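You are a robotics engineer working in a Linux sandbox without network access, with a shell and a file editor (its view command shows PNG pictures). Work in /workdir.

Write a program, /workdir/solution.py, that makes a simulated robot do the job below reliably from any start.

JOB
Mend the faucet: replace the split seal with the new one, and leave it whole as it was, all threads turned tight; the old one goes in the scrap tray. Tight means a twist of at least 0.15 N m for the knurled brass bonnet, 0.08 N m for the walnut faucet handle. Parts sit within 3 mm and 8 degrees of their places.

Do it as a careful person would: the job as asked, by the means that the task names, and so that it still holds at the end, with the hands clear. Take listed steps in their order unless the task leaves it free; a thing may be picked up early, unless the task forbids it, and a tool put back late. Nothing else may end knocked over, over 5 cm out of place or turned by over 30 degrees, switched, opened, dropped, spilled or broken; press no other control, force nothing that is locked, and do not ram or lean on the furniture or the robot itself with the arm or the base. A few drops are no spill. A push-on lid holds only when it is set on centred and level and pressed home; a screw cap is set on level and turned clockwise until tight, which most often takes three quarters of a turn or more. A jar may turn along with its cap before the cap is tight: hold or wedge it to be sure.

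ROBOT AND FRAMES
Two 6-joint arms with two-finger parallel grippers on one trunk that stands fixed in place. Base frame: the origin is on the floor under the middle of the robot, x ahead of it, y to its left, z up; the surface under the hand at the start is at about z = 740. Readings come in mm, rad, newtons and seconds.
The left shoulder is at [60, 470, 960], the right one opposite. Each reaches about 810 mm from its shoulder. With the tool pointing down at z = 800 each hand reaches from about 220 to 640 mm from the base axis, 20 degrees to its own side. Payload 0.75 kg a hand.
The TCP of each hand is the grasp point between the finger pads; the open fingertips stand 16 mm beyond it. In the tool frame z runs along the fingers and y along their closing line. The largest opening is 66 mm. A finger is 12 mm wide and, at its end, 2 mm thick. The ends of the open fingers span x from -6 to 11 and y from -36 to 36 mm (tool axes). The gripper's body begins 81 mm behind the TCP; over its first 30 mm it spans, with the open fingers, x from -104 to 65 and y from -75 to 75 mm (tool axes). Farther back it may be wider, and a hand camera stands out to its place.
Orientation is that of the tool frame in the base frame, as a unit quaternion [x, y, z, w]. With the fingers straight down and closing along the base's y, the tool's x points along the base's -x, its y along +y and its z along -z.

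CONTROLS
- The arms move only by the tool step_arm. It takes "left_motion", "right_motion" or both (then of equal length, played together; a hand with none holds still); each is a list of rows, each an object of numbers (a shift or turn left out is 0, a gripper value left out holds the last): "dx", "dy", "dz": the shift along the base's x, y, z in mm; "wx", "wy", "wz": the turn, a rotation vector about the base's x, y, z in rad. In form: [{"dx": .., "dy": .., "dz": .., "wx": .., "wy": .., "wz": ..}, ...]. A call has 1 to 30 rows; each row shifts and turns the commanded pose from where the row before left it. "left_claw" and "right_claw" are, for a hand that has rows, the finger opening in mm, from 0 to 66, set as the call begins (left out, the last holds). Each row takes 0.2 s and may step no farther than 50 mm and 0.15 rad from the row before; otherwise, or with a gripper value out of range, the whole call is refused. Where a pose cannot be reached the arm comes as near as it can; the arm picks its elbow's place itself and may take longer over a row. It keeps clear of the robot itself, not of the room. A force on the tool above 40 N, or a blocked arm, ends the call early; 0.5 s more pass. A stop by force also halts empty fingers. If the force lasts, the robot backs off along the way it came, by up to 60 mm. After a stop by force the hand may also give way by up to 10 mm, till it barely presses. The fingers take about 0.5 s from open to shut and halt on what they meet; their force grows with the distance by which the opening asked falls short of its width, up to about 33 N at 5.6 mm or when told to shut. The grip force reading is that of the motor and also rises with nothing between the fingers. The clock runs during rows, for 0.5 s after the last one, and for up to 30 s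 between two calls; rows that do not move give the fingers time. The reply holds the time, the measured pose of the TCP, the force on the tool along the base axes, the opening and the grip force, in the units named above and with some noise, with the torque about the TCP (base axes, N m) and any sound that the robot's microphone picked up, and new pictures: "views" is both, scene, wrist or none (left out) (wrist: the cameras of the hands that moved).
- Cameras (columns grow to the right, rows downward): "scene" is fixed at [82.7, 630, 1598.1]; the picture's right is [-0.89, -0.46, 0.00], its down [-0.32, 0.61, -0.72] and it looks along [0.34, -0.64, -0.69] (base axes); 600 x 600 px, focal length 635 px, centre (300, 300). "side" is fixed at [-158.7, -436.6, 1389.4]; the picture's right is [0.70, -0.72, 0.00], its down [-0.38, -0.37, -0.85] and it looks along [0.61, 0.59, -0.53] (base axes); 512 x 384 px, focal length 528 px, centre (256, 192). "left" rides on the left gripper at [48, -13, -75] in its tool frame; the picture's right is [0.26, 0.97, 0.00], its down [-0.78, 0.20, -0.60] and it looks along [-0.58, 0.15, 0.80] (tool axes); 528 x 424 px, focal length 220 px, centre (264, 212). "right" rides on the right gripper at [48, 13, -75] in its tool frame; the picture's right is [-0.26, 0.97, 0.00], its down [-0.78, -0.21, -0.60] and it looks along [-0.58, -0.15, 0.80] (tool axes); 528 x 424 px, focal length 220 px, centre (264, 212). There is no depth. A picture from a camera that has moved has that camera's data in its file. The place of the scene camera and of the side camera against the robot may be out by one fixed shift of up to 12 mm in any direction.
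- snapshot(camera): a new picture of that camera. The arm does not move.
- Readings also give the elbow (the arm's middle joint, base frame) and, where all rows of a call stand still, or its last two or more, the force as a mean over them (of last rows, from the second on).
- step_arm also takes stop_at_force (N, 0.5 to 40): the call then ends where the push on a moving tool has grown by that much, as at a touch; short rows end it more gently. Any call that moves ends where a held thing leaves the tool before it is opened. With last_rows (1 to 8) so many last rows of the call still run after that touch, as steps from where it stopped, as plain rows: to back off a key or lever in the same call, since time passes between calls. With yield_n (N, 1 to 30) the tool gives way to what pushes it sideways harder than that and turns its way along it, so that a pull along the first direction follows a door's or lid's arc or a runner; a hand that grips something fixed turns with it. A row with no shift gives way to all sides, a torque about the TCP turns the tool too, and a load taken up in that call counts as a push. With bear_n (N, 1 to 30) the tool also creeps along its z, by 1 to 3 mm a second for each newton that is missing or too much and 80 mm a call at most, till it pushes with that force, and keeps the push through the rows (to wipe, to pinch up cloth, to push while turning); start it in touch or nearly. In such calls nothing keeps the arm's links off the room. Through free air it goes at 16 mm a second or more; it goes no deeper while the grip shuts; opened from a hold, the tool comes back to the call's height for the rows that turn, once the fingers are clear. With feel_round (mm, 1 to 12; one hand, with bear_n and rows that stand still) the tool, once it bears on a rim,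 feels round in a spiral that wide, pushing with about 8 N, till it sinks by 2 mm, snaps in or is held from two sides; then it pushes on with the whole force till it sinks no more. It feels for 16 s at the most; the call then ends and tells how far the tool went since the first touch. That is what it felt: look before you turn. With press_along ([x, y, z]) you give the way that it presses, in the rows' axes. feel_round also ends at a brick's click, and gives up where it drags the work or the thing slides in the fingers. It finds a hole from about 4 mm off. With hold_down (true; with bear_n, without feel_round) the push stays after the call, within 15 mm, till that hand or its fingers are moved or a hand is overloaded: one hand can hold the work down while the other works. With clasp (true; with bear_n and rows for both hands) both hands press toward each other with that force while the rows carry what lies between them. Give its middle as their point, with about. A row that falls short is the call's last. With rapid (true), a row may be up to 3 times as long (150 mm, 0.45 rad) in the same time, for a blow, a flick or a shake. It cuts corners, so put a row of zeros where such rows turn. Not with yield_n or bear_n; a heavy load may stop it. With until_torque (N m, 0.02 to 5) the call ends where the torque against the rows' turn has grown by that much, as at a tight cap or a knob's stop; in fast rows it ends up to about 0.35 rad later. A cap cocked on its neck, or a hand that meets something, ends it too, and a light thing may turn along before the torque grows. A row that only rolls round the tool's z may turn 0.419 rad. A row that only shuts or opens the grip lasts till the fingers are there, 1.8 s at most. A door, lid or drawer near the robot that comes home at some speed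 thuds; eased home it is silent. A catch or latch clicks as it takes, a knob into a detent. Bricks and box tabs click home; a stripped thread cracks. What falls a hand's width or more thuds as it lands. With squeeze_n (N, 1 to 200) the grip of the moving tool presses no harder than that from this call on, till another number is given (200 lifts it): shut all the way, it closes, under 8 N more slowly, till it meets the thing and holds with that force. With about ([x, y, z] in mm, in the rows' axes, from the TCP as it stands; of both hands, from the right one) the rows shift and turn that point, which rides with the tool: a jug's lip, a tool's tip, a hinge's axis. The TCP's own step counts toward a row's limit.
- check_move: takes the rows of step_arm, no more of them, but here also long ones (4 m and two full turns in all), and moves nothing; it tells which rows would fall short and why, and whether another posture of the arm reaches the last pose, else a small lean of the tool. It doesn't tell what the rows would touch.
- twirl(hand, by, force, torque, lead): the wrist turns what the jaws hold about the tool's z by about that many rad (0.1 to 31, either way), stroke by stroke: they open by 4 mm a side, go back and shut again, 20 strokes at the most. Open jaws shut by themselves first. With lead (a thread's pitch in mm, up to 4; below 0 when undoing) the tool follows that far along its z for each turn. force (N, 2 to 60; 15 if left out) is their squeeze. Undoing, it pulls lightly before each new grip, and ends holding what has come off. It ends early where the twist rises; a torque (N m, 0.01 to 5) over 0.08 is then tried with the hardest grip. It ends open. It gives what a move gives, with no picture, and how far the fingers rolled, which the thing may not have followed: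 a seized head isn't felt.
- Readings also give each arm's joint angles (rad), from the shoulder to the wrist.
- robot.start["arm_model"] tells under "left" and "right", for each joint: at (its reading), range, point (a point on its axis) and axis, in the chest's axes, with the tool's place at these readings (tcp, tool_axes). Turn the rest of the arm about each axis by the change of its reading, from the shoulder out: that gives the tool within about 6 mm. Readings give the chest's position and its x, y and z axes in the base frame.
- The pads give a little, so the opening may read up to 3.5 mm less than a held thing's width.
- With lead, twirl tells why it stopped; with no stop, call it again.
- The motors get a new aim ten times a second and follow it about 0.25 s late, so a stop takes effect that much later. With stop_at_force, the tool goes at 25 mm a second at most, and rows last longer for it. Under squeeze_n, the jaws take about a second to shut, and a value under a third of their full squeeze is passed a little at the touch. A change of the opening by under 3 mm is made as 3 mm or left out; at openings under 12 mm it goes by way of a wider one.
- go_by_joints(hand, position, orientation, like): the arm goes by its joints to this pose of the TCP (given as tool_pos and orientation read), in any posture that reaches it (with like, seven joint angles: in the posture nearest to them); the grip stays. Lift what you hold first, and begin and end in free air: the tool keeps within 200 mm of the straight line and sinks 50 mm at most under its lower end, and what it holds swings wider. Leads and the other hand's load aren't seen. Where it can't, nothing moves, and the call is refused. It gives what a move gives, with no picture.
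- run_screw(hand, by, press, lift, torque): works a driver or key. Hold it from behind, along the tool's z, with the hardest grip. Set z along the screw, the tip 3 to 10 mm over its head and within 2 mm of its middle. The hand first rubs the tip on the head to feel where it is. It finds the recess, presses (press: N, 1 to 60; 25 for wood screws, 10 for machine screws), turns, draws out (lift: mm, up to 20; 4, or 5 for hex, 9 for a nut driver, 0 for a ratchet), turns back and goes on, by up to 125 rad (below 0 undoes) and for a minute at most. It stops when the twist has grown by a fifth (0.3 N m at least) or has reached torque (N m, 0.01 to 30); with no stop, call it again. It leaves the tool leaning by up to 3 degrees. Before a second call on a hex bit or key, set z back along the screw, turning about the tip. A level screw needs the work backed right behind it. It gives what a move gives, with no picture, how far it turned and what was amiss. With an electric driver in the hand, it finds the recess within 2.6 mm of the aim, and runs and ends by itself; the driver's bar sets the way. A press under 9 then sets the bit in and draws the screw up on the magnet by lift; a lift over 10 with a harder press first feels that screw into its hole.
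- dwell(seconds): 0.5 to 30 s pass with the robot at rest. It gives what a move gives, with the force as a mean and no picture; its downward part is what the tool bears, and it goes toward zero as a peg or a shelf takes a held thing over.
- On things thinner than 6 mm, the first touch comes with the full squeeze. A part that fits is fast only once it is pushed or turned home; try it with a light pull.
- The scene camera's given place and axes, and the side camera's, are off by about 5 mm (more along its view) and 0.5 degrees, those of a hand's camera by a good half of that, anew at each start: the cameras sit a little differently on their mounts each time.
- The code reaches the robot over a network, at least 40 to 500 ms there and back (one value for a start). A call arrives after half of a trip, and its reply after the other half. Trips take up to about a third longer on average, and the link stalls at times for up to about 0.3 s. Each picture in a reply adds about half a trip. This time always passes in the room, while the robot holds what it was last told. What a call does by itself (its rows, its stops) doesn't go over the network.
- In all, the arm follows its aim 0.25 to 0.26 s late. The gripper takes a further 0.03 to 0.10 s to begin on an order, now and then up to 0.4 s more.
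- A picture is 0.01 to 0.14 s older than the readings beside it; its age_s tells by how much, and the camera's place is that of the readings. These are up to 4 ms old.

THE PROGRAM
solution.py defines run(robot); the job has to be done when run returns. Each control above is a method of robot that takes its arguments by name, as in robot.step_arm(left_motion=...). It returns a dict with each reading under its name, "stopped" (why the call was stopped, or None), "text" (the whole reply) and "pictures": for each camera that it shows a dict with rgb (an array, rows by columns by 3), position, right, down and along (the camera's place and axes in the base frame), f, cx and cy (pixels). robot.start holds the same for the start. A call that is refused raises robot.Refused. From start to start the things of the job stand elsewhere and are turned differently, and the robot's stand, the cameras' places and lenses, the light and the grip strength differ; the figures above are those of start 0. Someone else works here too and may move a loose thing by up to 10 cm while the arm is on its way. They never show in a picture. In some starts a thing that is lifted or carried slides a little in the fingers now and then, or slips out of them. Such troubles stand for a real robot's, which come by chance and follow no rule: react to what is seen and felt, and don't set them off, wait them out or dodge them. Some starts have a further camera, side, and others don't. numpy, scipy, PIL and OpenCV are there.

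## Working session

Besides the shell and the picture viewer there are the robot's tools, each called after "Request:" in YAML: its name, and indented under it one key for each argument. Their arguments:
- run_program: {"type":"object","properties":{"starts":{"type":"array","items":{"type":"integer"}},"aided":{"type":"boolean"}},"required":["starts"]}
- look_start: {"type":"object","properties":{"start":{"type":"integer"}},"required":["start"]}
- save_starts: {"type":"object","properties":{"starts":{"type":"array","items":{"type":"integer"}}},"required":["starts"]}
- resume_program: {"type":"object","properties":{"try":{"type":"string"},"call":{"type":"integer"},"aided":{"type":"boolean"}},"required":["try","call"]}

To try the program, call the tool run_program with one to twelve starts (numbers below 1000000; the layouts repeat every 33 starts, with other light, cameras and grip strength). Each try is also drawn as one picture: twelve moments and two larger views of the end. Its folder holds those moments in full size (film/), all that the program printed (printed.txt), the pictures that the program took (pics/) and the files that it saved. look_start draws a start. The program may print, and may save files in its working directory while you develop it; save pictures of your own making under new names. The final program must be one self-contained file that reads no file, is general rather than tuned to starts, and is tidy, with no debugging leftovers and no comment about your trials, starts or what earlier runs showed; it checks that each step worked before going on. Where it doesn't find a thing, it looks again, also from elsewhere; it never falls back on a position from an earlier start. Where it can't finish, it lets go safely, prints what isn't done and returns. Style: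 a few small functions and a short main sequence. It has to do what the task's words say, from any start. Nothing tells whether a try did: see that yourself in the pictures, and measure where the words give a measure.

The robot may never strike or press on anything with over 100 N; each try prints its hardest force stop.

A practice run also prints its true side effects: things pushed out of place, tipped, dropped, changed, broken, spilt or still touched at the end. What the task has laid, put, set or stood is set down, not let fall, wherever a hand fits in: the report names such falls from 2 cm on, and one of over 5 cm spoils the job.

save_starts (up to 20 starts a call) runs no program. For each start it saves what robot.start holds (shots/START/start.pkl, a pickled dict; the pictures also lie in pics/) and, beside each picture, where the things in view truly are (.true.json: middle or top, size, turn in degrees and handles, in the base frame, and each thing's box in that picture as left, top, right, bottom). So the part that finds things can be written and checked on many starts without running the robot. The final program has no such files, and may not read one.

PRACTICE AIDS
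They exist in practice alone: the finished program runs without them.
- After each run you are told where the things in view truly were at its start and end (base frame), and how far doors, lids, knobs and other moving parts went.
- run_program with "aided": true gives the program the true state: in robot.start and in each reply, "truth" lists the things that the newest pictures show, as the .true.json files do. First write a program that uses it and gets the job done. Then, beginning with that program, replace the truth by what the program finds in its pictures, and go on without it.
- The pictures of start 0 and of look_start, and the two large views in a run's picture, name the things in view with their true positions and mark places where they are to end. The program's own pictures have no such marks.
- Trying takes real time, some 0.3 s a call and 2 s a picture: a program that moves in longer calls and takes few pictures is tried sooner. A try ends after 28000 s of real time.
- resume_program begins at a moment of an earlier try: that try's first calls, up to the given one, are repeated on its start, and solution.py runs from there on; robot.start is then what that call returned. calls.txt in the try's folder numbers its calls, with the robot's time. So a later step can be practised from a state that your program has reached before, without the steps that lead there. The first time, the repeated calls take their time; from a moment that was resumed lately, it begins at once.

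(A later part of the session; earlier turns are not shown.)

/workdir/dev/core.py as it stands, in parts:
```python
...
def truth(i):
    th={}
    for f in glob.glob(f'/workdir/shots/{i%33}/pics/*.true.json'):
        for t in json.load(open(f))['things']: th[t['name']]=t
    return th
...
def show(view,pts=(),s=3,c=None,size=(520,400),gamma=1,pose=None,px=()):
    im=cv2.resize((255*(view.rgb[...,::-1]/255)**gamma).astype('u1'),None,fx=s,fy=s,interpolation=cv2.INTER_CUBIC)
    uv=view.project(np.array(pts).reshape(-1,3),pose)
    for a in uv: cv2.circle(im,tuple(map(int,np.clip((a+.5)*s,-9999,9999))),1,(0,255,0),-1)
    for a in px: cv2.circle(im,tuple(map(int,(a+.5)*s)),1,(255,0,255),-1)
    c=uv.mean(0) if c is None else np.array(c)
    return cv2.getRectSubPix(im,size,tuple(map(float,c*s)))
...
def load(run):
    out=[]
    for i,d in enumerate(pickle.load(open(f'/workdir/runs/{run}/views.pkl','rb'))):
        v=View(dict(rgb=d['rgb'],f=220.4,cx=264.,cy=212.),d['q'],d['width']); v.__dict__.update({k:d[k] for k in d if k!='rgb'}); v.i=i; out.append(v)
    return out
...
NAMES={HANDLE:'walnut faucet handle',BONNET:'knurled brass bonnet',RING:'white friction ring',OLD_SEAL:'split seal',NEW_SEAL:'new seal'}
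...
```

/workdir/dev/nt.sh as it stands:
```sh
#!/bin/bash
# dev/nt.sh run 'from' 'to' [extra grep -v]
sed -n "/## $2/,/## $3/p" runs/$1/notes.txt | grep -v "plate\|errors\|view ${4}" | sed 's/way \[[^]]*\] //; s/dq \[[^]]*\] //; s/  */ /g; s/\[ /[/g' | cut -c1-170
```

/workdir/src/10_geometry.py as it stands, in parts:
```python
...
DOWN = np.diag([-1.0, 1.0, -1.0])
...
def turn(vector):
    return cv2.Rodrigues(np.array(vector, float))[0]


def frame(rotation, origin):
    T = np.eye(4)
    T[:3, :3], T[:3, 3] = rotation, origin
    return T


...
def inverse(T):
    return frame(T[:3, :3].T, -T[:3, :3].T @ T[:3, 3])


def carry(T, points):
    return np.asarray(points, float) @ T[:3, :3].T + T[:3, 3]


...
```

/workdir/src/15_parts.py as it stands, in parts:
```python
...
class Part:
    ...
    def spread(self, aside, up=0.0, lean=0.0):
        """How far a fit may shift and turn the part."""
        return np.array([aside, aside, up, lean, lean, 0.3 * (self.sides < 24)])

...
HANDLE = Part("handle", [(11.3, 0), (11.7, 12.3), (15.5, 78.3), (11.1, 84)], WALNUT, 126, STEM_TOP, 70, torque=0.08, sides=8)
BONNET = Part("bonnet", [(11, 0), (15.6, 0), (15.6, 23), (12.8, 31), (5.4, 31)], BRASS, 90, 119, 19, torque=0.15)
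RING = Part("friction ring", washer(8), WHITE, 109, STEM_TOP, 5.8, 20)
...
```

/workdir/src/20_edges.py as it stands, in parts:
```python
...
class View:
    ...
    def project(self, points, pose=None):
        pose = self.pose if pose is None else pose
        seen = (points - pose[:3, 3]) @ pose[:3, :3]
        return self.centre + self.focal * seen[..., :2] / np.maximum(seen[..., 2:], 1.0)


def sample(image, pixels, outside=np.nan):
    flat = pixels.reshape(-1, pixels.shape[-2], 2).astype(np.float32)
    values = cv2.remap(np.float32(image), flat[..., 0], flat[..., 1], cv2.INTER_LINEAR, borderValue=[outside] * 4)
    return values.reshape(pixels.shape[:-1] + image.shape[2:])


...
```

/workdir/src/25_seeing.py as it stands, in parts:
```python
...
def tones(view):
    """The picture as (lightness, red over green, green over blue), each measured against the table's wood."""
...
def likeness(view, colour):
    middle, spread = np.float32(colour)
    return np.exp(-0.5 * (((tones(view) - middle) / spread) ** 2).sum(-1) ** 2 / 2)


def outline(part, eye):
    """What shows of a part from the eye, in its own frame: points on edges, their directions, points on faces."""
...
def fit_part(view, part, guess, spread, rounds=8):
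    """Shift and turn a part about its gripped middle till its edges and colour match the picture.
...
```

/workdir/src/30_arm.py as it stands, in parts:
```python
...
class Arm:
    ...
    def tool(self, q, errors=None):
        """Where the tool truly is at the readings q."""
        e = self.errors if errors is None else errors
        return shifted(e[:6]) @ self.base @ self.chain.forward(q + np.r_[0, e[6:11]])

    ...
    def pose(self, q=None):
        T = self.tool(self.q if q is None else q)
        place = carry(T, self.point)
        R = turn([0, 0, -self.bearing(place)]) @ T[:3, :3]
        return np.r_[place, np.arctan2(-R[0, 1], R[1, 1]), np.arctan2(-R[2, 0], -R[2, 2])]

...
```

```bash
cd /workdir; dev/nt.sh 024_start4 'set handle' 'take bonnet' | grep -v "approach" | head -90; grep "find" runs/024_start4/notes.txt runs/024_start31/notes.txt | sed 's/  */ /g' | cut -c1-150
```

```text
156 ## set handle t=257
157 move l [-114. 4. 110. 0. -0.] miss [1.8 1.4 -2.8] Fz 4.10 tw -0.02 w 29.50
158 hold handle stay 0.42 [-1.6 1.5 -0.2] lean 0.84 at [-115.5 5.1 112.7] truly [-115. 3. 133.] tilt 19
158 hold handle moved 0.47 [-2.5 1.3 8.4] lean -1.76 at [-116.3 5.8 121.2] truly [-115. 3. 133.] tilt 19
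158 free 0.56
158 TROUBLE the place for the handle has changed truly [-115. 3. 133.] tilt 19
158 ## set handle t=261
159 move l [-102. 88. 110. 0. -0.] miss [1. 1. -1.9] Fz 5.00 tw 0.03 w 29.50
160 hold handle stay 0.42 [0.6 1.3 0.1] lean 0.38 at [-101.6 87.7 112. ] truly [-101. 86. 133.] tilt 19
160 hold handle moved 0.42 [0.4 1.5 -0.8] lean 0.94 at [-101.5 87.9 111.2] truly [-101. 86. 133.] tilt 19
160 free 0.70
160 TROUBLE the place for the handle has changed truly [-101. 86. 133.] tilt 19
160 ## set handle t=266
161 move l [-182. 56. 110. 0. -0.] miss [1.3 1.3 -0.6] Fz 4.80 tw -0.01 w 29.50
162 hold handle stay 0.38 [0.6 1.1 0.3] lean 0.18 at [-182. 55.1 110.9] truly [-182. 54. 132.] tilt 19
162 hold handle moved 0.42 [-3.6 1.4 -1.8] lean 4.11 at [-183.9 58.9 108.7] truly [-182. 54. 132.] tilt 19
162 free 0.45
162 TROUBLE the place for the handle has changed truly [-182. 54. 132.] tilt 19
162 ## set handle t=270
163 move l [-186. -32. 110. 0. -0.] miss [1.3 3.3 -1.2] Fz 3.70 tw 0.02 w 29.50
164 hold handle stay 0.40 [-1.9 0.9 0.8] lean 1.55 at [-187.3 -33. 111.8] truly [-186. -35. 132.] tilt 19
164 hold handle moved 0.40 [-4.5 0.8 0.4] lean 3.67 at [-188.5 -30.7 111.5] truly [-186. -35. 132.] tilt 19
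164 free 0.48
164 TROUBLE the place for the handle has changed truly [-186. -35. 132.] tilt 19
164 ## set handle t=274
165 move l [-142. 164. 110. 0. -0.] miss [-0.3 0.4 -1.6] Fz 3.40 tw -0.03 w 29.50
166 hold handle stay 0.40 [0.9 1.7 0.9] lean -0.10 at [-140. 164.2 112.5] truly [-139. 162. 131.] tilt 19
166 hold handle moved 0.42 [0.3 1.8 -4. ] lean 2.20 at [-140.4 164.7 107.6] truly [-139. 162. 131.] tilt 19
166 free 0.57
166 TROUBLE the place for the handle has changed truly [-139. 162. 131.] tilt 19
166 ## set handle t=280
167 move l [2. 304. 110. 0. -0.] miss [0.8 0.9 -1.5] Fz 4.60 tw -0.00 w 29.50
168 hold handle stay 0.43 [2.3 2.2 -0.8] lean -1.91 at [3.9 304.7 110.7] truly [5. 303. 129.] tilt 17
168 hold handle moved 0.41 [2.2 1. 1.7] lean -3.02 at [3.5 303.6 113.1] truly [5. 303. 129.] tilt 17
168 free 0.84
169 move l [2. 304. 30. 0. -0.] miss [-1. 1.3 -2.2] Fz 4.20 tw -0.05 w 29.50
170 hold handle stay 0.40 [0.2 1.9 -0.2] lean -0.47 at [3.9 304.9 32. ] truly [5. 303. 51.] tilt 17
170 hold handle moved 0.42 [0.6 1.8 -0. ] lean -3.26 at [4.3 304.7 32.2] truly [5. 303. 51.] tilt 17
170 free 0.54
174 move l [2. 304. -2. 0. -0.] miss [-1.4 2. -0.7] Fz 4.70 tw -0.06 w 29.50
175 move l [2. 304. -5. 0. -0.] miss [-1.3 1.9 -1.1] Fz 4.10 tw -0.03 w 29.50
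176 move l [2. 304. -8. 0. -0.] miss [-1.8 0.2 -0.5] Fz 3.60 tw -0.06 w 29.50
176 set handle [3.8 303.8 -7.5 -0. 0. ] truly [5. 304. 12.] tilt 16
178 claw 49.00 200 w 48.60 0.00 moved [0.6 -0.6 -0. ]
179 move l [3.8 303.8 40.5 -0. 0. ] miss [3.3 -0.9 -0. ] Fz -7.00 tw -0.01 w 48.60
180 find handle guess [2. 304.] score 0.33 [10.5 301. 0. ] truly [25. 298. -10.] tilt 85
180 find handle guess [10. 300.] score 0.33 [12.6 300.2 0. ] truly [25. 298. -10.] tilt 85
180 find handle guess [42. 244.] score 0.28 [49. 241.6 0. ] truly [25. 298. -10.] tilt 85
180 find handle guess [102. 440.] score 0.13 [108.6 445.2 0. ] truly [25. 298. -10.] tilt 85
180 ## take bonnet t=299
runs/024_start4/notes.txt:18 find new seal guess [-114. -92.] score 0.72 [-112.6 -94.1 0. ] truly [-113. -94. 0.]
runs/024_start4/notes.txt:180 find handle guess [ 2. 304.] score 0.33 [ 10.5 301. 0. ] truly [ 25. 298. -10.] tilt 85
runs/024_start4/notes.txt:180 find handle guess [ 10. 300.] score 0.33 [ 12.6 300.2 0. ] truly [ 25. 298. -10.] tilt 85
runs/024_start4/notes.txt:180 find handle guess [ 42. 244.] score 0.28 [ 49. 241.6 0. ] truly [ 25. 298. -10.] tilt 85
runs/024_start4/notes.txt:180 find handle guess [102. 440.] score 0.13 [108.6 445.2 0. ] truly [ 25. 298. -10.] tilt 85
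runs/024_start4/notes.txt:334 find bonnet guess [-38. 380.] score 0.37 [-35. 381.1 0. ] truly [-35. 381. 0.]
runs/024_start4/notes.txt:334 find bonnet guess [-38. 392.] score 0.37 [-35.1 381.1 0. ] truly [-35. 381. 0.]
runs/024_start4/notes.txt:369 find friction ring guess [-198. 124.] score 0.65 [-198.4 122.7 0. ] truly [-199. 122. 0.]
runs/024_start4/notes.txt:409 find split seal guess [-182. -116.] score 0.65 [-181.1 -116.4 0. ] truly [-181. -116. 0.]
runs/024_start4/notes.txt:427 find split seal guess [-181.1 -116.4] score 0.56 [-181.5 -116. 0. ] truly [-181. -116. 0.]
runs/024_start4/notes.txt:435 find split seal guess [-181.5 -116. ] score 0.62 [-182.1 -115.9 0. ] truly [-181. -116. 0.]
runs/024_start4/notes.txt:451 find split seal guess [ 62. -204.] score 0.58 [ 62.6 -201.5 4. ] truly [ 64. -201. 4.]
runs/024_start4/notes.txt:455 find new seal guess [-112.6 -94.1] score 0.76 [-112.9 -93.7 0. ] truly [-113. -94. 0.]
runs/024_start4/notes.txt:460 find new seal guess [-112.9 -93.7] score 0.75 [-112.8 -93.8 0. ] truly [-113. -94. 0.]
runs/024_start4/notes.txt:490 find friction ring guess [-198.4 122.7] score 0.66 [-198.6 122.7 0. ] truly [-199. 122. 0.]
runs/024_start4/notes.txt:513 find friction ring guess [-198.6 122.7] score 0.59 [-199.5 122.2 0. ] truly [-199. 122. 0.]
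runs/024_start4/notes.txt:554 find bonnet guess [ 246. -364.] score 0.14 [ 238.7 -362. 0. ] truly [-35. 381. 0.]
runs/024_start4/notes.txt:556 find bonnet guess [-258. 264.] score 0.19 [-261.2 259.9 0. ] truly [-35. 381. 0.]
runs/024_start4/notes.txt:556 find bonnet guess [-258. 220.] score 0.16 [-261.2 220.5 0. ] truly [-35. 381. 0.]
runs/024_start4/notes.txt:556 find bonnet guess [ -62. -404.] score 0.30 [ -64.2 -391.9 0. ] truly [-35. 381. 0.]
runs/024_start4/notes.txt:558 find bonnet guess [-34. 384.] score 0.65 [-35. 381.1 0. ] truly [-35. 381. 0.]
runs/024_start4/notes.txt:561 find bonnet guess [-35. 381.1] score 0.38 [-35.3 381.2 0. ] truly [-35. 381. 0.]
runs/024_start4/notes.txt:561 find bonnet guess [-42. 388.] score 0.38 [-35.3 381.2 0. ] truly [-35. 381. 0.]
runs/024_start4/notes.txt:566 find bonnet guess [ 250. -364.] score 0.15 [ 241.1 -363.2 0. ] truly [-35. 381. 0.]
runs/024_start4/notes.txt:568 find bonnet guess [-258. 264.] score 0.19 [-261.2 259.3 0. ] truly [-35. 381. 0.]
runs/024_start4/notes.txt:568 find bonnet guess [-258. 224.] score 0.16 [-260.6 229.6 0. ] truly [-35. 381. 0.]
runs/024_start4/notes.txt:568 find bonnet guess [-258. 156.] score 0.16 [-261.4 157.9 0. ] truly [-35. 381. 0.]
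runs/024_start4/notes.txt:570 find bonnet guess [-34. 384.] score 0.66 [-35.2 380.9 0. ] truly [-35. 381. 0.]
runs/024_start4/notes.txt:573 find bonnet guess [-35.2 380.9] score 0.37 [-35.5 381.1 0. ] truly [-35. 381. 0.]
runs/024_start4/notes.txt:573 find bonnet guess [-46. 388.] score 0.37 [-35.5 381.1 0. ] truly [-35. 381. 0.]
runs/024_start4/notes.txt:578 find bonnet guess [ 250. -364.] score 0.15 [ 239. -363.2 0. ] truly [-35. 381. 0.]
runs/024_start4/notes.txt:580 find bonnet guess [-258. 264.] score 0.20 [-261. 261.1 0. ] truly [-35. 381. 0.]
runs/024_start4/notes.txt:580 find bonnet guess [-258. 220.] score 0.17 [-260.8 219.3 0. ] truly [-35. 381. 0.]
runs/024_start4/notes.txt:580 find bonnet guess [-258. 164.] score 0.17 [-260.7 159.7 0. ] truly [-35. 381. 0.]
runs/024_start4/notes.txt:582 find bonnet guess [-34. 384.] score 0.66 [-35.3 381. 0. ] truly [-35. 381. 0.]
runs/024_start4/notes.txt:585 find bonnet guess [-35.3 381. ] score 0.37 [-35.3 381.2 0. ] truly [-35. 381. 0.]
runs/024_start4/notes.txt:585 find bonnet guess [-42. 388.] score 0.37 [-35.4 381.2 0. ] truly [-35. 381. 0.]
runs/024_start4/notes.txt:590 find bonnet guess [ 246. -364.] score 0.14 [ 238.8 -362.5 0. ] truly [-35. 381. 0.]
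runs/024_start4/notes.txt:590 find bonnet guess [-242. 156.] score 0.08 [-251.5 154.9 0. ] truly [-35. 381. 0.]
runs/024_start4/notes.txt:592 find bonnet guess [-258. 264.] score 0.19 [-261. 259.5 0. ] truly [-35. 381. 0.]
runs/024_start4/notes.txt:592 find bonnet guess [-258. 220.] score 0.17 [-261.2 220.4 0. ] truly [-35. 381. 0.]
runs/024_start4/notes.txt:592 find bonnet guess [-258. 160.] score 0.16 [-261.4 158.8 0. ] truly [-35. 381. 0.]
runs/024_start4/notes.txt:594 find bonnet guess [-34. 384.] score 0.66 [-35.2 381. 0. ] truly [-35. 381. 0.]
runs/024_start4/notes.txt:597 find bonnet guess [-35.2 381. ] score 0.38 [-35.1 381. 0. ] truly [-35. 381. 0.]
runs/024_start4/notes.txt:597 find bonnet guess [-42. 384.] score 0.38 [-35.1 381. 0. ] truly [-35. 381. 0.]
runs/024_start4/notes.txt:602 find bonnet guess [ 250. -364.] score 0.16 [ 239.2 -363.4 0. ] truly [-35. 381. 0.]
runs/024_start4/notes.txt:604 find bonnet guess [-258. 264.] score 0.20 [-260.9 262.9 0. ] truly [-35. 381. 0.]
runs/024_start4/notes.txt:604 find bonnet guess [-258. 220.] score 0.16 [-260.9 219.8 0. ] truly [-35. 381. 0.]
runs/024_start4/notes.txt:604 find bonnet guess [-258. 156.] score 0.16 [-261.3 158.6 0. ] truly [-35. 381. 0.]
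runs/024_start4/notes.txt:606 find bonnet guess [-34. 384.] score 0.66 [-35.4 381. 0. ] truly [-35. 381. 0.]
runs/024_start4/notes.txt:609 find bonnet guess [-35.4 381. ] score 0.38 [-35.2 381.1 0. ] truly [-35. 381. 0.]
runs/024_start4/notes.txt:609 find bonnet guess [-42. 384.] score 0.38 [-35.3 381.1 0. ] truly [-35. 381. 0.]
runs/024_start4/notes.txt:614 find bonnet guess [ 258. -364.] score 0.14 [ 248.2 -368.5 0. ] truly [-35. 381. 0.]
runs/024_start4/notes.txt:616 find bonnet guess [-258. 264.] score 0.20 [-260.7 263.1 0. ] truly [-35. 381. 0.]
runs/024_start4/notes.txt:616 find bonnet guess [-258. 220.] score 0.18 [-260.8 223.9 0. ] truly [-35. 381. 0.]
runs/024_start4/notes.txt:616 find bonnet guess [-258. 160.] score 0.16 [-260.9 159.6 0. ] truly [-35. 381. 0.]
runs/024_start4/notes.txt:618 find bonnet guess [-34. 384.] score 0.66 [-35.4 380.9 0. ] truly [-35. 381. 0.]
runs/024_start4/notes.txt:621 find bonnet guess [-35.4 380.9] score 0.38 [-35.3 381.2 0. ] truly [-35. 381. 0.]
runs/024_start4/notes.txt:621 find bonnet guess [-42. 384.] score 0.38 [-35.3 381.2 0. ] truly [-35. 381. 0.]
runs/024_start31/notes.txt:18 find new seal guess [-78. 84.] score 0.73 [-76.4 84.9 0. ] truly [-76. 85. 0.]
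runs/024_start31/notes.txt:146 find handle guess [-118. 0.] score 0.41 [-117.7 -0.9 0. ] truly [-117. -2. 0.]
runs/024_start31/notes.txt:146 find handle guess [-118. -4.] score 0.41 [-117.7 -0.8 0. ] truly [-117. -2. 0.]
runs/024_start31/notes.txt:146 find handle guess [-126. 20.] score 0.41 [-117.8 -0.7 0. ] truly [-117. -2. 0.]
runs/024_start31/notes.txt:236 find bonnet guess [-130. 164.] score 0.66 [-129.7 162.4 0. ] truly [-130. 163. 0.]
runs/024_start31/notes.txt:268 find friction ring guess [ 2. 112.] score 0.67 [ 1.6 110.9 0. ] truly [ 2. 110. 0.]
runs/024_start31/notes.txt:306 find split seal guess [-134. -84.] score 0.63 [-133.4 -84. 0. ] truly [-134. -84. 0.]
runs/024_start31/notes.txt:325 find split seal guess [-133.4 -84. ] score 0.66 [-134. -84.9 0. ] truly [-134. -84. 0.]
runs/024_start31/notes.txt:333 find split seal guess [-134. -84.9] score 0.70 [-134.5 -84.9 0. ] truly [-134. -84. 0.]
runs/024_start31/notes.txt:350 find split seal guess [ -22. -172.] score 0.62 [ -21.6 -171.6 4. ] truly [ -21. -172. 4.]
runs/024_start31/notes.txt:354 find new seal guess [-76.4 84.9] score 0.77 [-76.6 85.7 0. ] truly [-76. 85. 0.]
runs/024_start31/notes.txt:368 find new seal guess [-76.6 85.7] score 0.73 [-76.5 86. 0. ] truly [-76. 85. 0.]
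runs/024_start31/notes.txt:402 find friction ring guess [ 1.6 110.9] score 0.00 [ 12.1 118.9 0. ] truly [ 71. 111. 0.]
runs/024_start31/notes.txt:402 find friction ring guess [ 70. 112.] score 0.60 [ 71.2 111.6 0. ] truly [ 71. 111. 0.]
runs/024_start31/notes.txt:408 find friction ring guess [ 71.2 111.6] score 0.71 [ 70.8 111.8 0. ] truly [ 71. 111. 0.]
runs/024_start31/notes.txt:416 find friction ring guess [ 70.8 111.8] score 0.70 [ 70.8 111.8 0. ] truly [ 71. 111. 0.]
runs/024_start31/notes.txt:447 find bonnet guess [-129.7 162.4] score 0.66 [-129.8 162.8 0. ] truly [-130. 163. 0.]
runs/024_start31/notes.txt:455 find bonnet guess [-129.8 162.8] score 0.58 [-129.8 162.7 0. ] truly [-130. 163. 0.]
runs/024_start31/notes.txt:554 find handle guess [-118. 12.] score 0.46 [-116.7 -0.5 -0. ] truly [-117. -2. 0.]
runs/024_start31/notes.txt:557 find handle guess [-116.7 -0.5] score 0.43 [-117.4 -0.7 0. ] truly [-117. -2. 0.]
runs/024_start31/notes.txt:562 find handle guess [-117.4 -0.7] score 0.42 [-117.4 -1.2 0. ] truly [-117. -2. 0.]
runs/024_start31/notes.txt:562 find handle guess [-118. 0.] score 0.42 [-117.4 -1.2 0. ] truly [-117. -2. 0.]
runs/024_start31/notes.txt:562 find handle guess [-102. -20.] score 0.19 [-105. -22.3 0. ] truly [-117. -2. 0.]
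runs/024_start31/notes.txt:562 find handle guess [-134. 20.] score 0.33 [-119.3 1.4 0. ] truly [-117. -2. 0.]
runs/024_start31/notes.txt:567 find handle guess [-118. 8.] score 0.52 [-116.9 -1. 0. ] truly [-117. -2. 0.]
runs/024_start31/notes.txt:570 find handle guess [-116.9 -1. ] score 0.41 [-117.2 -0.7 0. ] truly [-117. -2. 0.]
runs/024_start31/notes.txt:570 find handle guess [-118. -4.] score 0.41 [-117.3 -0.7 0. ] truly [-117. -2. 0.]
runs/024_start31/notes.txt:570 find handle guess [-126. 20.] score 0.41 [-117.5 -0.5 0. ] truly [-117. -2. 0.]
runs/024_start31/notes.txt:575 find handle guess [-118. 8.] score 0.52 [-117.1 -1.1 0. ] truly [-117. -2. 0.]
runs/024_start31/notes.txt:578 find handle guess [-117.1 -1.1] score 0.42 [-117.4 -0.6 0. ] truly [-117. -2. 0.]
runs/024_start31/notes.txt:583 find handle guess [-117.4 -0.6] score 0.40 [-117. -1. 0.] truly [-117. -2. 0.]
runs/024_start31/notes.txt:583 find handle guess [-118. 0.] score 0.40 [-117. -1. 0.] truly [-117. -2. 0.]
runs/024_start31/notes.txt:583 find handle guess [-102. -20.] score 0.19 [-105.1 -21.9 0. ] truly [-117. -2. 0.]
runs/024_start31/notes.txt:583 find handle guess [-134. 20.] score 0.34 [-119.4 2.1 0. ] truly [-117. -2. 0.]
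runs/024_start31/notes.txt:588 find handle guess [-118. 8.] score 0.51 [-117. -0.8 0. ] truly [-117. -2. 0.]
runs/024_start31/notes.txt:591 find handle guess [-117. -0.8] score 0.41 [-117.5 -0.8 0. ] truly [-117. -2. 0.]
runs/024_start31/notes.txt:591 find handle guess [-118. -4.] score 0.41 [-117.5 -0.8 0. ] truly [-117. -2. 0.]
runs/024_start31/notes.txt:591 find handle guess [-126. 20.] score 0.41 [-117.7 -0.5 0. ] truly [-117. -2. 0.]
runs/024_start31/notes.txt:596 find handle guess [-118. 8.] score 0.51 [-117.2 -1.6 0. ] truly [-117. -2. 0.]
runs/024_start31/notes.txt:599 find handle guess [-117.2 -1.6] score 0.42 [-117.4 -0.9 0. ] truly [-117. -2. 0.]
runs/024_start31/notes.txt:604 find handle guess [-117.4 -0.9] score 0.42 [-117.2 -1.4 0. ] truly [-117. -2. 0.]
runs/024_start31/notes.txt:604 find handle guess [-114. -8.] score 0.42 [-117.3 -1.4 0. ] truly [-117. -2. 0.]
runs/024_start31/notes.txt:604 find handle guess [-122. 16.] score 0.42 [-117.3 -1.3 0. ] truly [-117. -2. 0.]
runs/024_start31/notes.txt:609 find handle guess [-118. 8.] score 0.52 [-117. -1. 0.] truly [-117. -2. 0.]
runs/024_start31/notes.txt:612 find handle guess [-117. -1.] score 0.41 [-117.3 -0.7 0. ] truly [-117. -2. 0.]
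runs/024_start31/notes.txt:612 find handle guess [-118. -4.] score 0.41 [-117.3 -0.7 0. ] truly [-117. -2. 0.]
runs/024_start31/notes.txt:612 find handle guess [-126. 20.] score 0.40 [-117.4 -0.5 0. ] truly [-117. -2. 0.]
```

View /workdir/runs/024_start4/film.png

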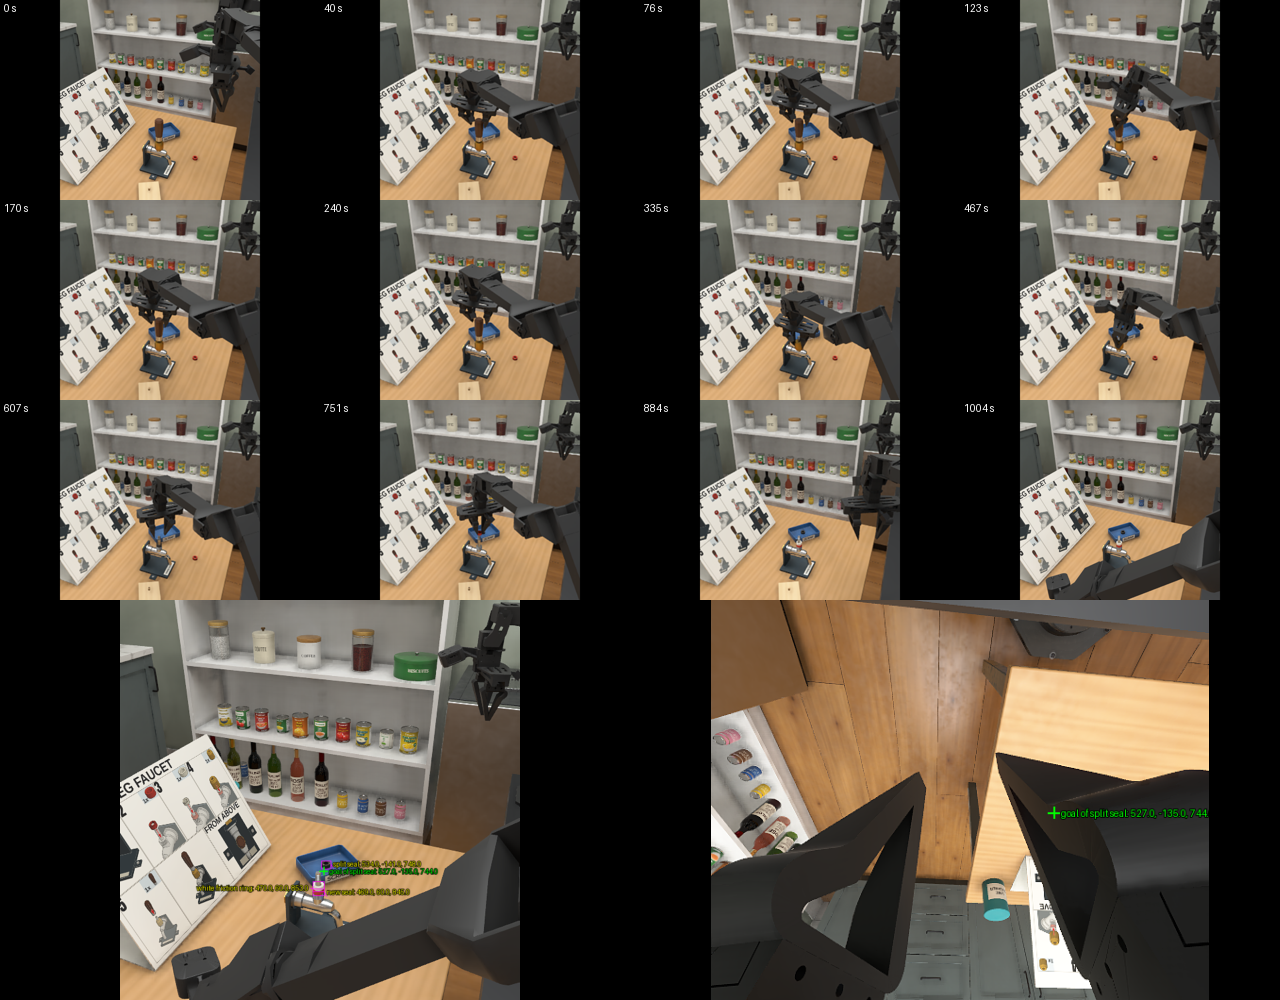

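```bash
cd /workdir && dev/nt.sh 024_start4 'take handle' 'set handle' | grep -v "approach" | tail -32; grep -n "SHIFTED" -B2 runs/024_*/notes.txt | sed 's/  */ /g' | cut -c1-170
```

```text
120 move l [-1. -0.2 138.6 0.8 0.3] miss [1.2 -1.1 1.4] Fz -4.90 tw -0.01 w 48.60
121 move l [0. 0. 138.7 -0.8 0.3] miss [3.1 0.7 1.6] Fz -4.10 tw 0.04 w 48.60
125 claw 0 200 w 29.50 27.20 moved [-1.2 -0.4 -0.4]
125 grip handle point [25.8 0. 70.9] wanted [24.8 0. 71.1] truly [0. 0. 130.]
126 move l [0. 0. 129.7 -0.8 0.3] miss [0.7 -0.5 0.1] Fz 0.10 tw -0.04 w 29.50
127 move l [0. 0. 130.1 0.8 0.3] miss [0.9 -0. -0.1] Fz 0.60 tw 0.08 w 29.50
127 stroke handle -0.80 0.81 height 130.09 truly [0. 0. 130.]
129 claw 49.00 200 w 48.60 0.00 moved [-1. -0.7 -0.1]
130 move l [-0.9 0. 139.2 0.8 0.3] miss [2.3 0.5 -0.9] Fz -6.10 tw 0.01 w 48.60
131 move l [0. 0. 139.1 -0.8 0.3] miss [2.7 1. 1.3] Fz -2.40 tw -0.04 w 48.60
135 claw 0 200 w 29.50 27.50 moved [0.7 -0.3 0.8]
135 grip handle point [24.7 0. 73.2] wanted [24.5 0. 71.2] truly [0. 0. 130.]
136 move l [0. 0. 138.1 -0.8 0.3] miss [1.3 -0.8 7.8] Fz -12.90 tw -0.03 w 29.50
137 move l [0. 0. 138.5 0.8 0.3] miss [2. -0.1 7.7] Fz -7.50 tw 0.07 w 29.50
137 stroke handle -0.80 0.81 height 130.50 truly [0. 0. 131.]
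138 move l [0. 0. 143.5 0.8 0.3] miss [2.4 -0.5 12.4] Fz -8.30 tw 0.07 w 29.50
139 move l [1. -0.2 148.5 0.8 0.3] miss [3.8 -1. 17.3] Fz -16.40 tw 0.02 w 29.50
141 claw 49.00 200 w 48.60 0.00 moved [-0.1 -0.2 0. ]
142 move l [-2.9 0.7 140.2 0.8 0.3] miss [3.3 1. 3.5] Fz -0.20 tw 0.01 w 48.60
143 move l [0. 0. 139.5 -0.8 0.3] miss [2.6 1.6 2.5] Fz -3.50 tw 0.01 w 48.60
150 claw 0 200 w 29.50 26.80 moved [-1.5 -0.8 -0.4]
150 grip handle point [26.5 0. 71.4] wanted [25.1 0. 71. ] truly [0. 0. 131.]
151 move l [0. 0. 138.5 -0.8 0.4] miss [1.4 -1.2 7.6] Fz -16.80 tw -0.02 w 29.50
152 move l [0. 0. 138.9 0.8 0.4] miss [1.9 -0.4 1.8] Fz -1.40 tw -0.04 w 29.50
152 stroke handle -0.79 0.80 height 130.80 truly [0. 0. 137.] tilt 1
153 move l [0. 0. 143.9 0.8 0.4] miss [2.1 -0.2 2.2] Fz -2.80 tw -0.04 w 29.50
154 move l [0. 0. 148.9 0.8 0.4] miss [3.1 -0.8 4.3] Fz -5.10 tw -0.04 w 29.50
155 move l [1.2 -0.3 153.9 0.8 0.4] miss [3.7 0. 1.9] Fz -5.70 tw -0.01 w 29.50
156 hold handle stay 0.36 [-0.1 -0.2 0.8] lean -0.67 at [-2.8 -0.4 152.9] truly [-1. -1. 152.] tilt 1
156 hold handle moved 0.45 [23.7 0.4 -20.7] lean -20.34 at [20.9 0.4 131.2] truly [-1. -1. 152.] tilt 1
156 SHIFTED
156 ## set handle t=257
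runs/024_start0/notes.txt-147-129 hold handle stay 0.46 [-1. 0.4 -0.9] lean -0.01 at [-67.3 106.6 111.8] truly [-67. 107. 112.] tilt 1
runs/024_start0/notes.txt-148-129 hold handle moved 0.52 [2.7 1.2 1.7] lean -4.34 at [-63.8 105.1 114.4] truly [-67. 107. 112.] tilt 1
runs/024_start0/notes.txt:149:129 SHIFTED
--
runs/024_start12/notes.txt-166-164 hold handle stay 0.41 [ 1.6 2. -0.4] lean -1.48 at [-111.7 32. 110.2] truly [-113. 34. 109.] tilt 1
runs/024_start12/notes.txt-167-164 hold handle moved 0.47 [6.1 2.1 0.1] lean -5.34 at [-109.4 28.2 110.8] truly [-113. 34. 109.] tilt 1
runs/024_start12/notes.txt:168:164 SHIFTED
--
runs/024_start4/notes.txt-159-156 hold handle stay 0.36 [-0.1 -0.2 0.8] lean -0.67 at [ -2.8 -0.4 152.9] truly [ -1. -1. 152.] tilt 1
runs/024_start4/notes.txt-160-156 hold handle moved 0.45 [ 23.7 0.4 -20.7] lean -20.34 at [ 20.9 0.4 131.2] truly [ -1. -1. 152.] tilt 1
runs/024_start4/notes.txt:161:156 SHIFTED
```

```bash
cd /workdir && cat dev/mont.py; cat > dev/an17.py <<'EOF'
from core import *
ims=[]
for run in ('024_start4','024_start0','024_start12','023_start6'):
    V=[v for v in load(run) if v.held=='handle']
    for v in V[:2]+V[-1:]:
        t=v.truth[NAMES[HANDLE]]
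        T=v.tool@frame(DOWN@turn([0,v.upright,0]),v.point)
        p,_,f=outline(HANDLE,carry(inverse(T),v.pose[:3,3]))
        im=show(v,carry(T,p),s=2,size=(400,330),gamma=.6)
        cv2.putText(im,'%s %d %s'%(run,v.i,v.tag),(3,13),0,.45,(255,0,0),1); ims.append(im)
cv2.imwrite('v/a.png',np.vstack([np.hstack(ims[i:i+3]) for i in range(0,12,3)]))
EOF
python3 dev/an17.py
```

```text
import sys,cv2,numpy as np,glob,os
def mont(files,out,cols=3,scale=1.0,crop=None):
    ims=[]
    for f in files:
        im=cv2.imread(f) if isinstance(f,str) else f
        if crop: im=im[crop[1]:crop[3],crop[0]:crop[2]]
        im=cv2.resize(im,None,fx=scale,fy=scale,interpolation=cv2.INTER_CUBIC if scale>1 else cv2.INTER_AREA)
        if isinstance(f,str): cv2.putText(im,os.path.basename(f)[:-4],(3,14),0,.5,(0,255,0),1)
        ims.append(im)
    h=max(i.shape[0] for i in ims); w=max(i.shape[1] for i in ims)
    ims=[cv2.copyMakeBorder(i,0,h-i.shape[0],0,w-i.shape[1],0) for i in ims]
    while len(ims)%cols: ims.append(ims[0]*0)
    cv2.imwrite(out,np.vstack([np.hstack(ims[r:r+cols]) for r in range(0,len(ims),cols)]))
if __name__=='__main__':
    import argparse
    p=argparse.ArgumentParser(); p.add_argument('files',nargs='+'); p.add_argument('-o',default='v/a.png'); p.add_argument('-c',type=int,default=3); p.add_argument('-s',type=float,default=1); p.add_argument('--crop',type=int,nargs=4)
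    a=p.parse_args(); mont(a.files,a.o,a.c,a.s,a.crop)
```

View /workdir/v/a.png

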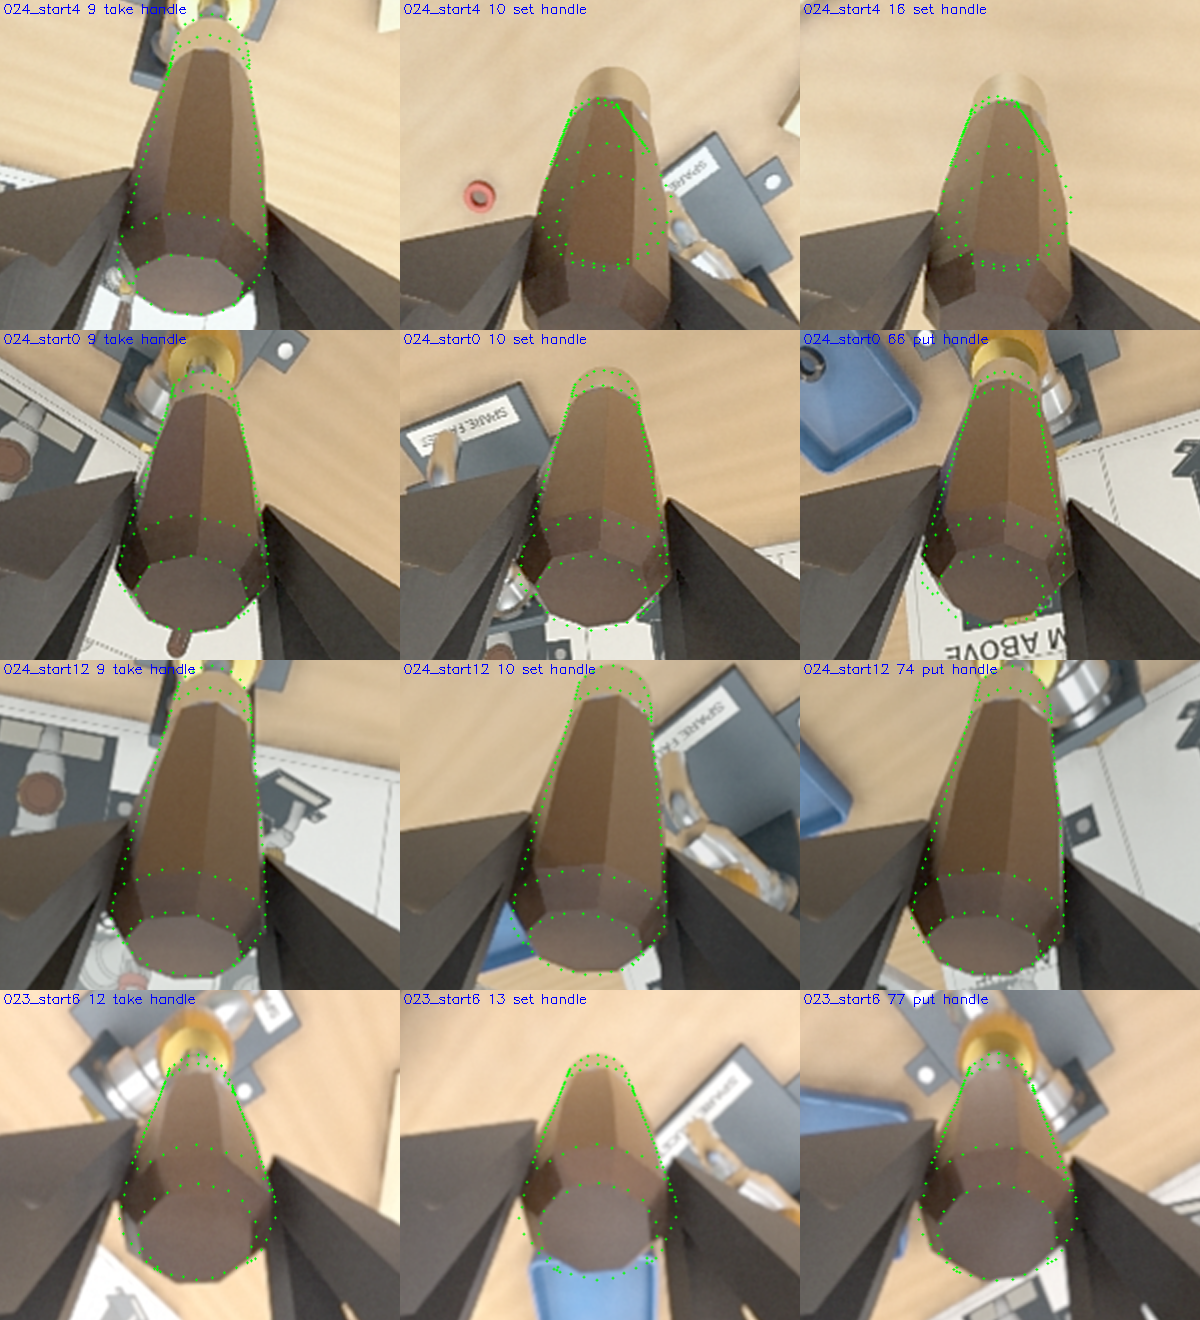

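```bash
cd /workdir && cat > dev/an18.py <<'EOF'
from core import *
import os
P={p.name:p for p in NAMES}
for run in sys.argv[1:]:
    V=load(run); prev=None; out=[]
    for v in V:
        if not v.held: prev=None; continue
        part=P[v.held]; t=v.truth.get(NAMES[part])
        if t is None or t['call']<v.call-1: continue
        c=np.array(t['centre'])-v.F0
        loc=carry(inverse(v.tool),c)
        if prev is None or prev[0]!=(v.held,v.hand): out.append('\n   %s %s %s'%(v.held[:6],v.hand[0],np.round(loc,0))); prev=((v.held,v.hand),loc)
        else: d=loc-prev[1]; out.append(' %+.0f,%+.0f%s'%(d[0],d[2],'!' if abs(d).max()>2.6 else ''))
    print(run,''.join(o for o in out) if '-v' in os.environ.get('V','') else [l for l in ''.join(out).split('\n') if '!' in l])
EOF
python3 dev/an18.py 023_start6 023_start9 024_start{4,12,0,16,23,31}; grep -h "MOVED\|TROUBLE" runs/024_start{12,0,16,23,31}/notes.txt | cut -c1-150
```

```text
023_start6 ['   handle l [-3. -0. 33.] +2,+4! +2,+3!']
023_start9 []
024_start4 []
024_start12 ['   bonnet l [2. 0. 9.] +3,+5! +2,+5!']
024_start0 []
024_start16 ['   fricti l [ 3.  0. 15.] +0,+3! +0,+3!']
024_start23 []
024_start31 []
164 TROUBLE the handle has turned in the fingers truly [-113.   34.  109.] tilt 1
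129 TROUBLE the handle has turned in the fingers truly [-67. 107. 112.] tilt 1
223 TROUBLE the place for the bonnet has changed truly [-117.   -1.  108.] tilt 1
402 TROUBLE the friction ring is not where it was truly [ 71. 111.   0.]
562 TROUBLE the handle is not where it was truly [-117.   -2.    0.]
570 TROUBLE the handle is not where it was truly [-117.   -2.    0.]
583 TROUBLE the handle is not where it was truly [-117.   -2.    0.]
591 TROUBLE the handle is not where it was truly [-117.   -2.    0.]
604 TROUBLE the handle is not where it was truly [-117.   -2.    0.]
612 TROUBLE the handle is not where it was truly [-117.   -2.    0.]
```

```bash
cd /workdir && cat > dev/an19.py <<'EOF'
from core import *
ims=[]
for run,part,calls in (('024_start4',BONNET,(334,558,561)),('024_start31',HANDLE,(554,557,562))):
    for v in load(run):
        if v.call in calls:
            t=v.truth[NAMES[part]]; T=frame(np.eye(3),[*(np.array(t['centre'])-v.F0)[:2],0])
            s,T=fit_part(v,part,T,part.spread(4))
            p,_,f=outline(part,carry(inverse(T),v.pose[:3,3]))
            like=sample(likeness(v,part.colour),v.project(carry(T,f))[None],0).mean(); tn=np.median(sample(tones(v),v.project(carry(T,f))[None],0)[0],0)
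            im=show(v,carry(T,p),s=2.5,size=(400,330),gamma=.8)
            cv2.putText(im,'%s %d %.2f like %.2f %s'%(run,v.call,s,like,tn),(3,13),0,.42,(255,0,0),1); ims.append(im)
cv2.imwrite('v/a.png',np.vstack([np.hstack(ims[i:i+3]) for i in range(0,6,3)]))
EOF
python3 dev/an19.py
```

```text
(no output)
```

View /workdir/v/a.png

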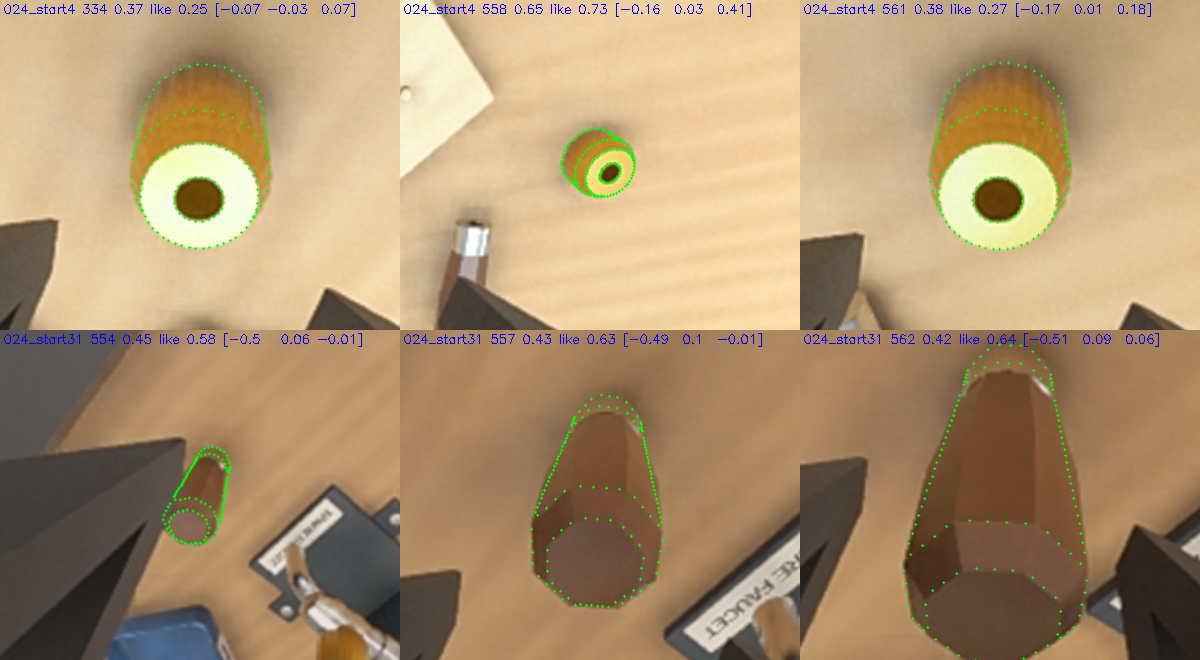

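```bash
cd /workdir && cat > dev/an20.py <<'EOF'
from core import *
ims=[]
for run,part in (('023_start6',HANDLE),('024_start12',BONNET),('024_start16',RING)):
    V=load(run); H=[v for v in V if v.held==part.name]
    runs=[[H[0]]]
    for v in H[1:]:
        if v.i==runs[-1][-1].i+1: runs[-1].append(v)
        else: runs.append([v])
    for R in runs:
        loc=[carry(inverse(v.tool),np.array(v.truth[NAMES[part]]['centre'])-v.F0) for v in R]
        if abs(loc[1]-loc[0]).max()<2.6: continue
        g=frame(DOWN@turn([0,R[0].upright,0]),R[0].point)
        for v in R[:3]:
            G=v.tool@g; s,T=fit_part(v,part,G,[1.5,.4,5,.01,.03,.3*(part.sides<24)]); D=inverse(G)@T
            p,_,f=outline(part,carry(inverse(G),v.pose[:3,3]))
            im=show(v,carry(G,p),s=2.5 if part.torque else 4,size=(400,330),gamma=.8)
            cv2.putText(im,'%s %d %.2f %s %.1f w%.1f'%(run,v.call,s,D[:3,3],57*D[0,2],v.width),(3,13),0,.42,(255,0,0),1); ims.append(im)
cv2.imwrite('v/a.png',np.vstack([np.hstack(ims[i:i+3]) for i in range(0,len(ims),3)]))
EOF
python3 dev/an20.py; dev/nt.sh 024_start12 'set bonnet' 'take fr' | grep -v approach;  grep "hold fric\|set fric" runs/024_start16/notes.txt | sed 's/  */ /g'
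```

```text
306 ## set bonnet t=513
307 move l [-154. 124. 110. -1.4 0.2] miss [-1.4 0.3 -0.7] Fz 3.20 tw -0.07 w 30.40
308 hold bonnet stay 0.61 [-0.1 0. -3.9] lean -0.71 at [-152.6 123.7 106.9] truly [-152. 124. 105.]
308 hold bonnet moved 0.62 [0.7 0. -4.8] lean -1.01 at [-153.2 123.2 106. ] truly [-152. 124. 105.]
308 free 1.00
309 move l [-154. 124. 30. -1.4 0.2] miss [-0.8 0.5 -2.4] Fz 3.70 tw -0.08 w 30.40
310 hold bonnet stay 0.63 [0.5 0.1 -1. ] lean -0.24 at [-153.7 123.5 31.3] truly [-153. 124. 31.] tilt 1
310 hold bonnet moved 0.63 [0.9 0.1 -1.4] lean -0.30 at [-154. 123.2 30.9] truly [-153. 124. 31.] tilt 1
310 free 0.65
314 move l [-154. 124. -2. -1.4 0.2] miss [-1.1 1.2 -2.1] Fz 7.40 tw -0.01 w 30.40
314 set bonnet [-152.9 122.8 0.1 -1.4 0.2] truly [-152. 123. 0.] tilt 1
316 claw 49.20 200 w 49.40 0.10 moved [0.6 -0. -0.2]
317 move l [-152.9 122.8 48.1 -1.4 0.2] miss [1.1 0.1 -1.4] Fz -7.60 tw 0.02 w 49.40
318 find bonnet guess [-154. 124.] score 0.62 [-153. 122.5 0. ] truly [-152. 123. 0.]
318 ## take friction ring t=532
208 hold friction ring stay 0.56 [-0.3 0.1 -0.5] lean 0.17 at [ -0.4 0.2 151.4] truly [ 0. 0. 152.] tilt 1
208 hold friction ring moved 0.56 [-0.7 0.2 -0.1] lean 1.72 at [ -0.6 0.5 151.7] truly [ 0. 0. 152.] tilt 1
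208 ## set friction ring t=398
210 view 21 set friction ring
210 hold friction ring stay 0.62 [-0.5 0.1 -2. ] lean 0.35 at [-151.2 -86.6 106.3] truly [-151. -87. 106.]
210 hold friction ring moved 0.63 [-0.6 0.2 -2.5] lean 2.71 at [-151.1 -86.5 105.8] truly [-151. -87. 106.]
212 view 22 set friction ring
212 hold friction ring stay 0.60 [-0. 0.2 -0.4] lean -0.21 at [-149.9 -88.5 29.6] truly [-150. -89. 30.]
212 hold friction ring moved 0.61 [ 0.1 0.2 -0.3] lean -2.06 at [-149.8 -88.6 29.7] truly [-150. -89. 30.]
216 set friction ring [-149.8 -88.1 -0.4 -0. 0. ] truly [-149. -88. 0.]
220 view 23 set friction ring
376 hold friction ring stay 0.61 [ 0.5 0.1 -0.3] lean -0.31 at [-150. -87.6 27.5] truly [-150. -88. 27.] tilt 1
376 hold friction ring moved 0.62 [ 0.9 0.2 -0.7] lean -2.12 at [-149.8 -88. 27.1] truly [-150. -88. 27.] tilt 1
378 hold friction ring stay 0.54 [0.1 0.4 0.2] lean -0.17 at [ -0.2 1.9 153.2] truly [ 0. 1. 153.] tilt 1
378 hold friction ring moved 0.55 [-0.1 0.4 0.5] lean -0.95 at [ -0.3 2.1 153.5] truly [ 0. 1. 153.] tilt 1
383 hold friction ring stay 0.56 [-0.1 -0.2 -0. ] lean -0.17 at [ 0.2 0.2 144.8] truly [ 1. 0. 145.]
383 hold friction ring moved 0.56 [ 0.1 0.3 -0.5] lean -3.25 at [ 0.8 0.3 144.3] truly [ 1. 0. 145.]
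```

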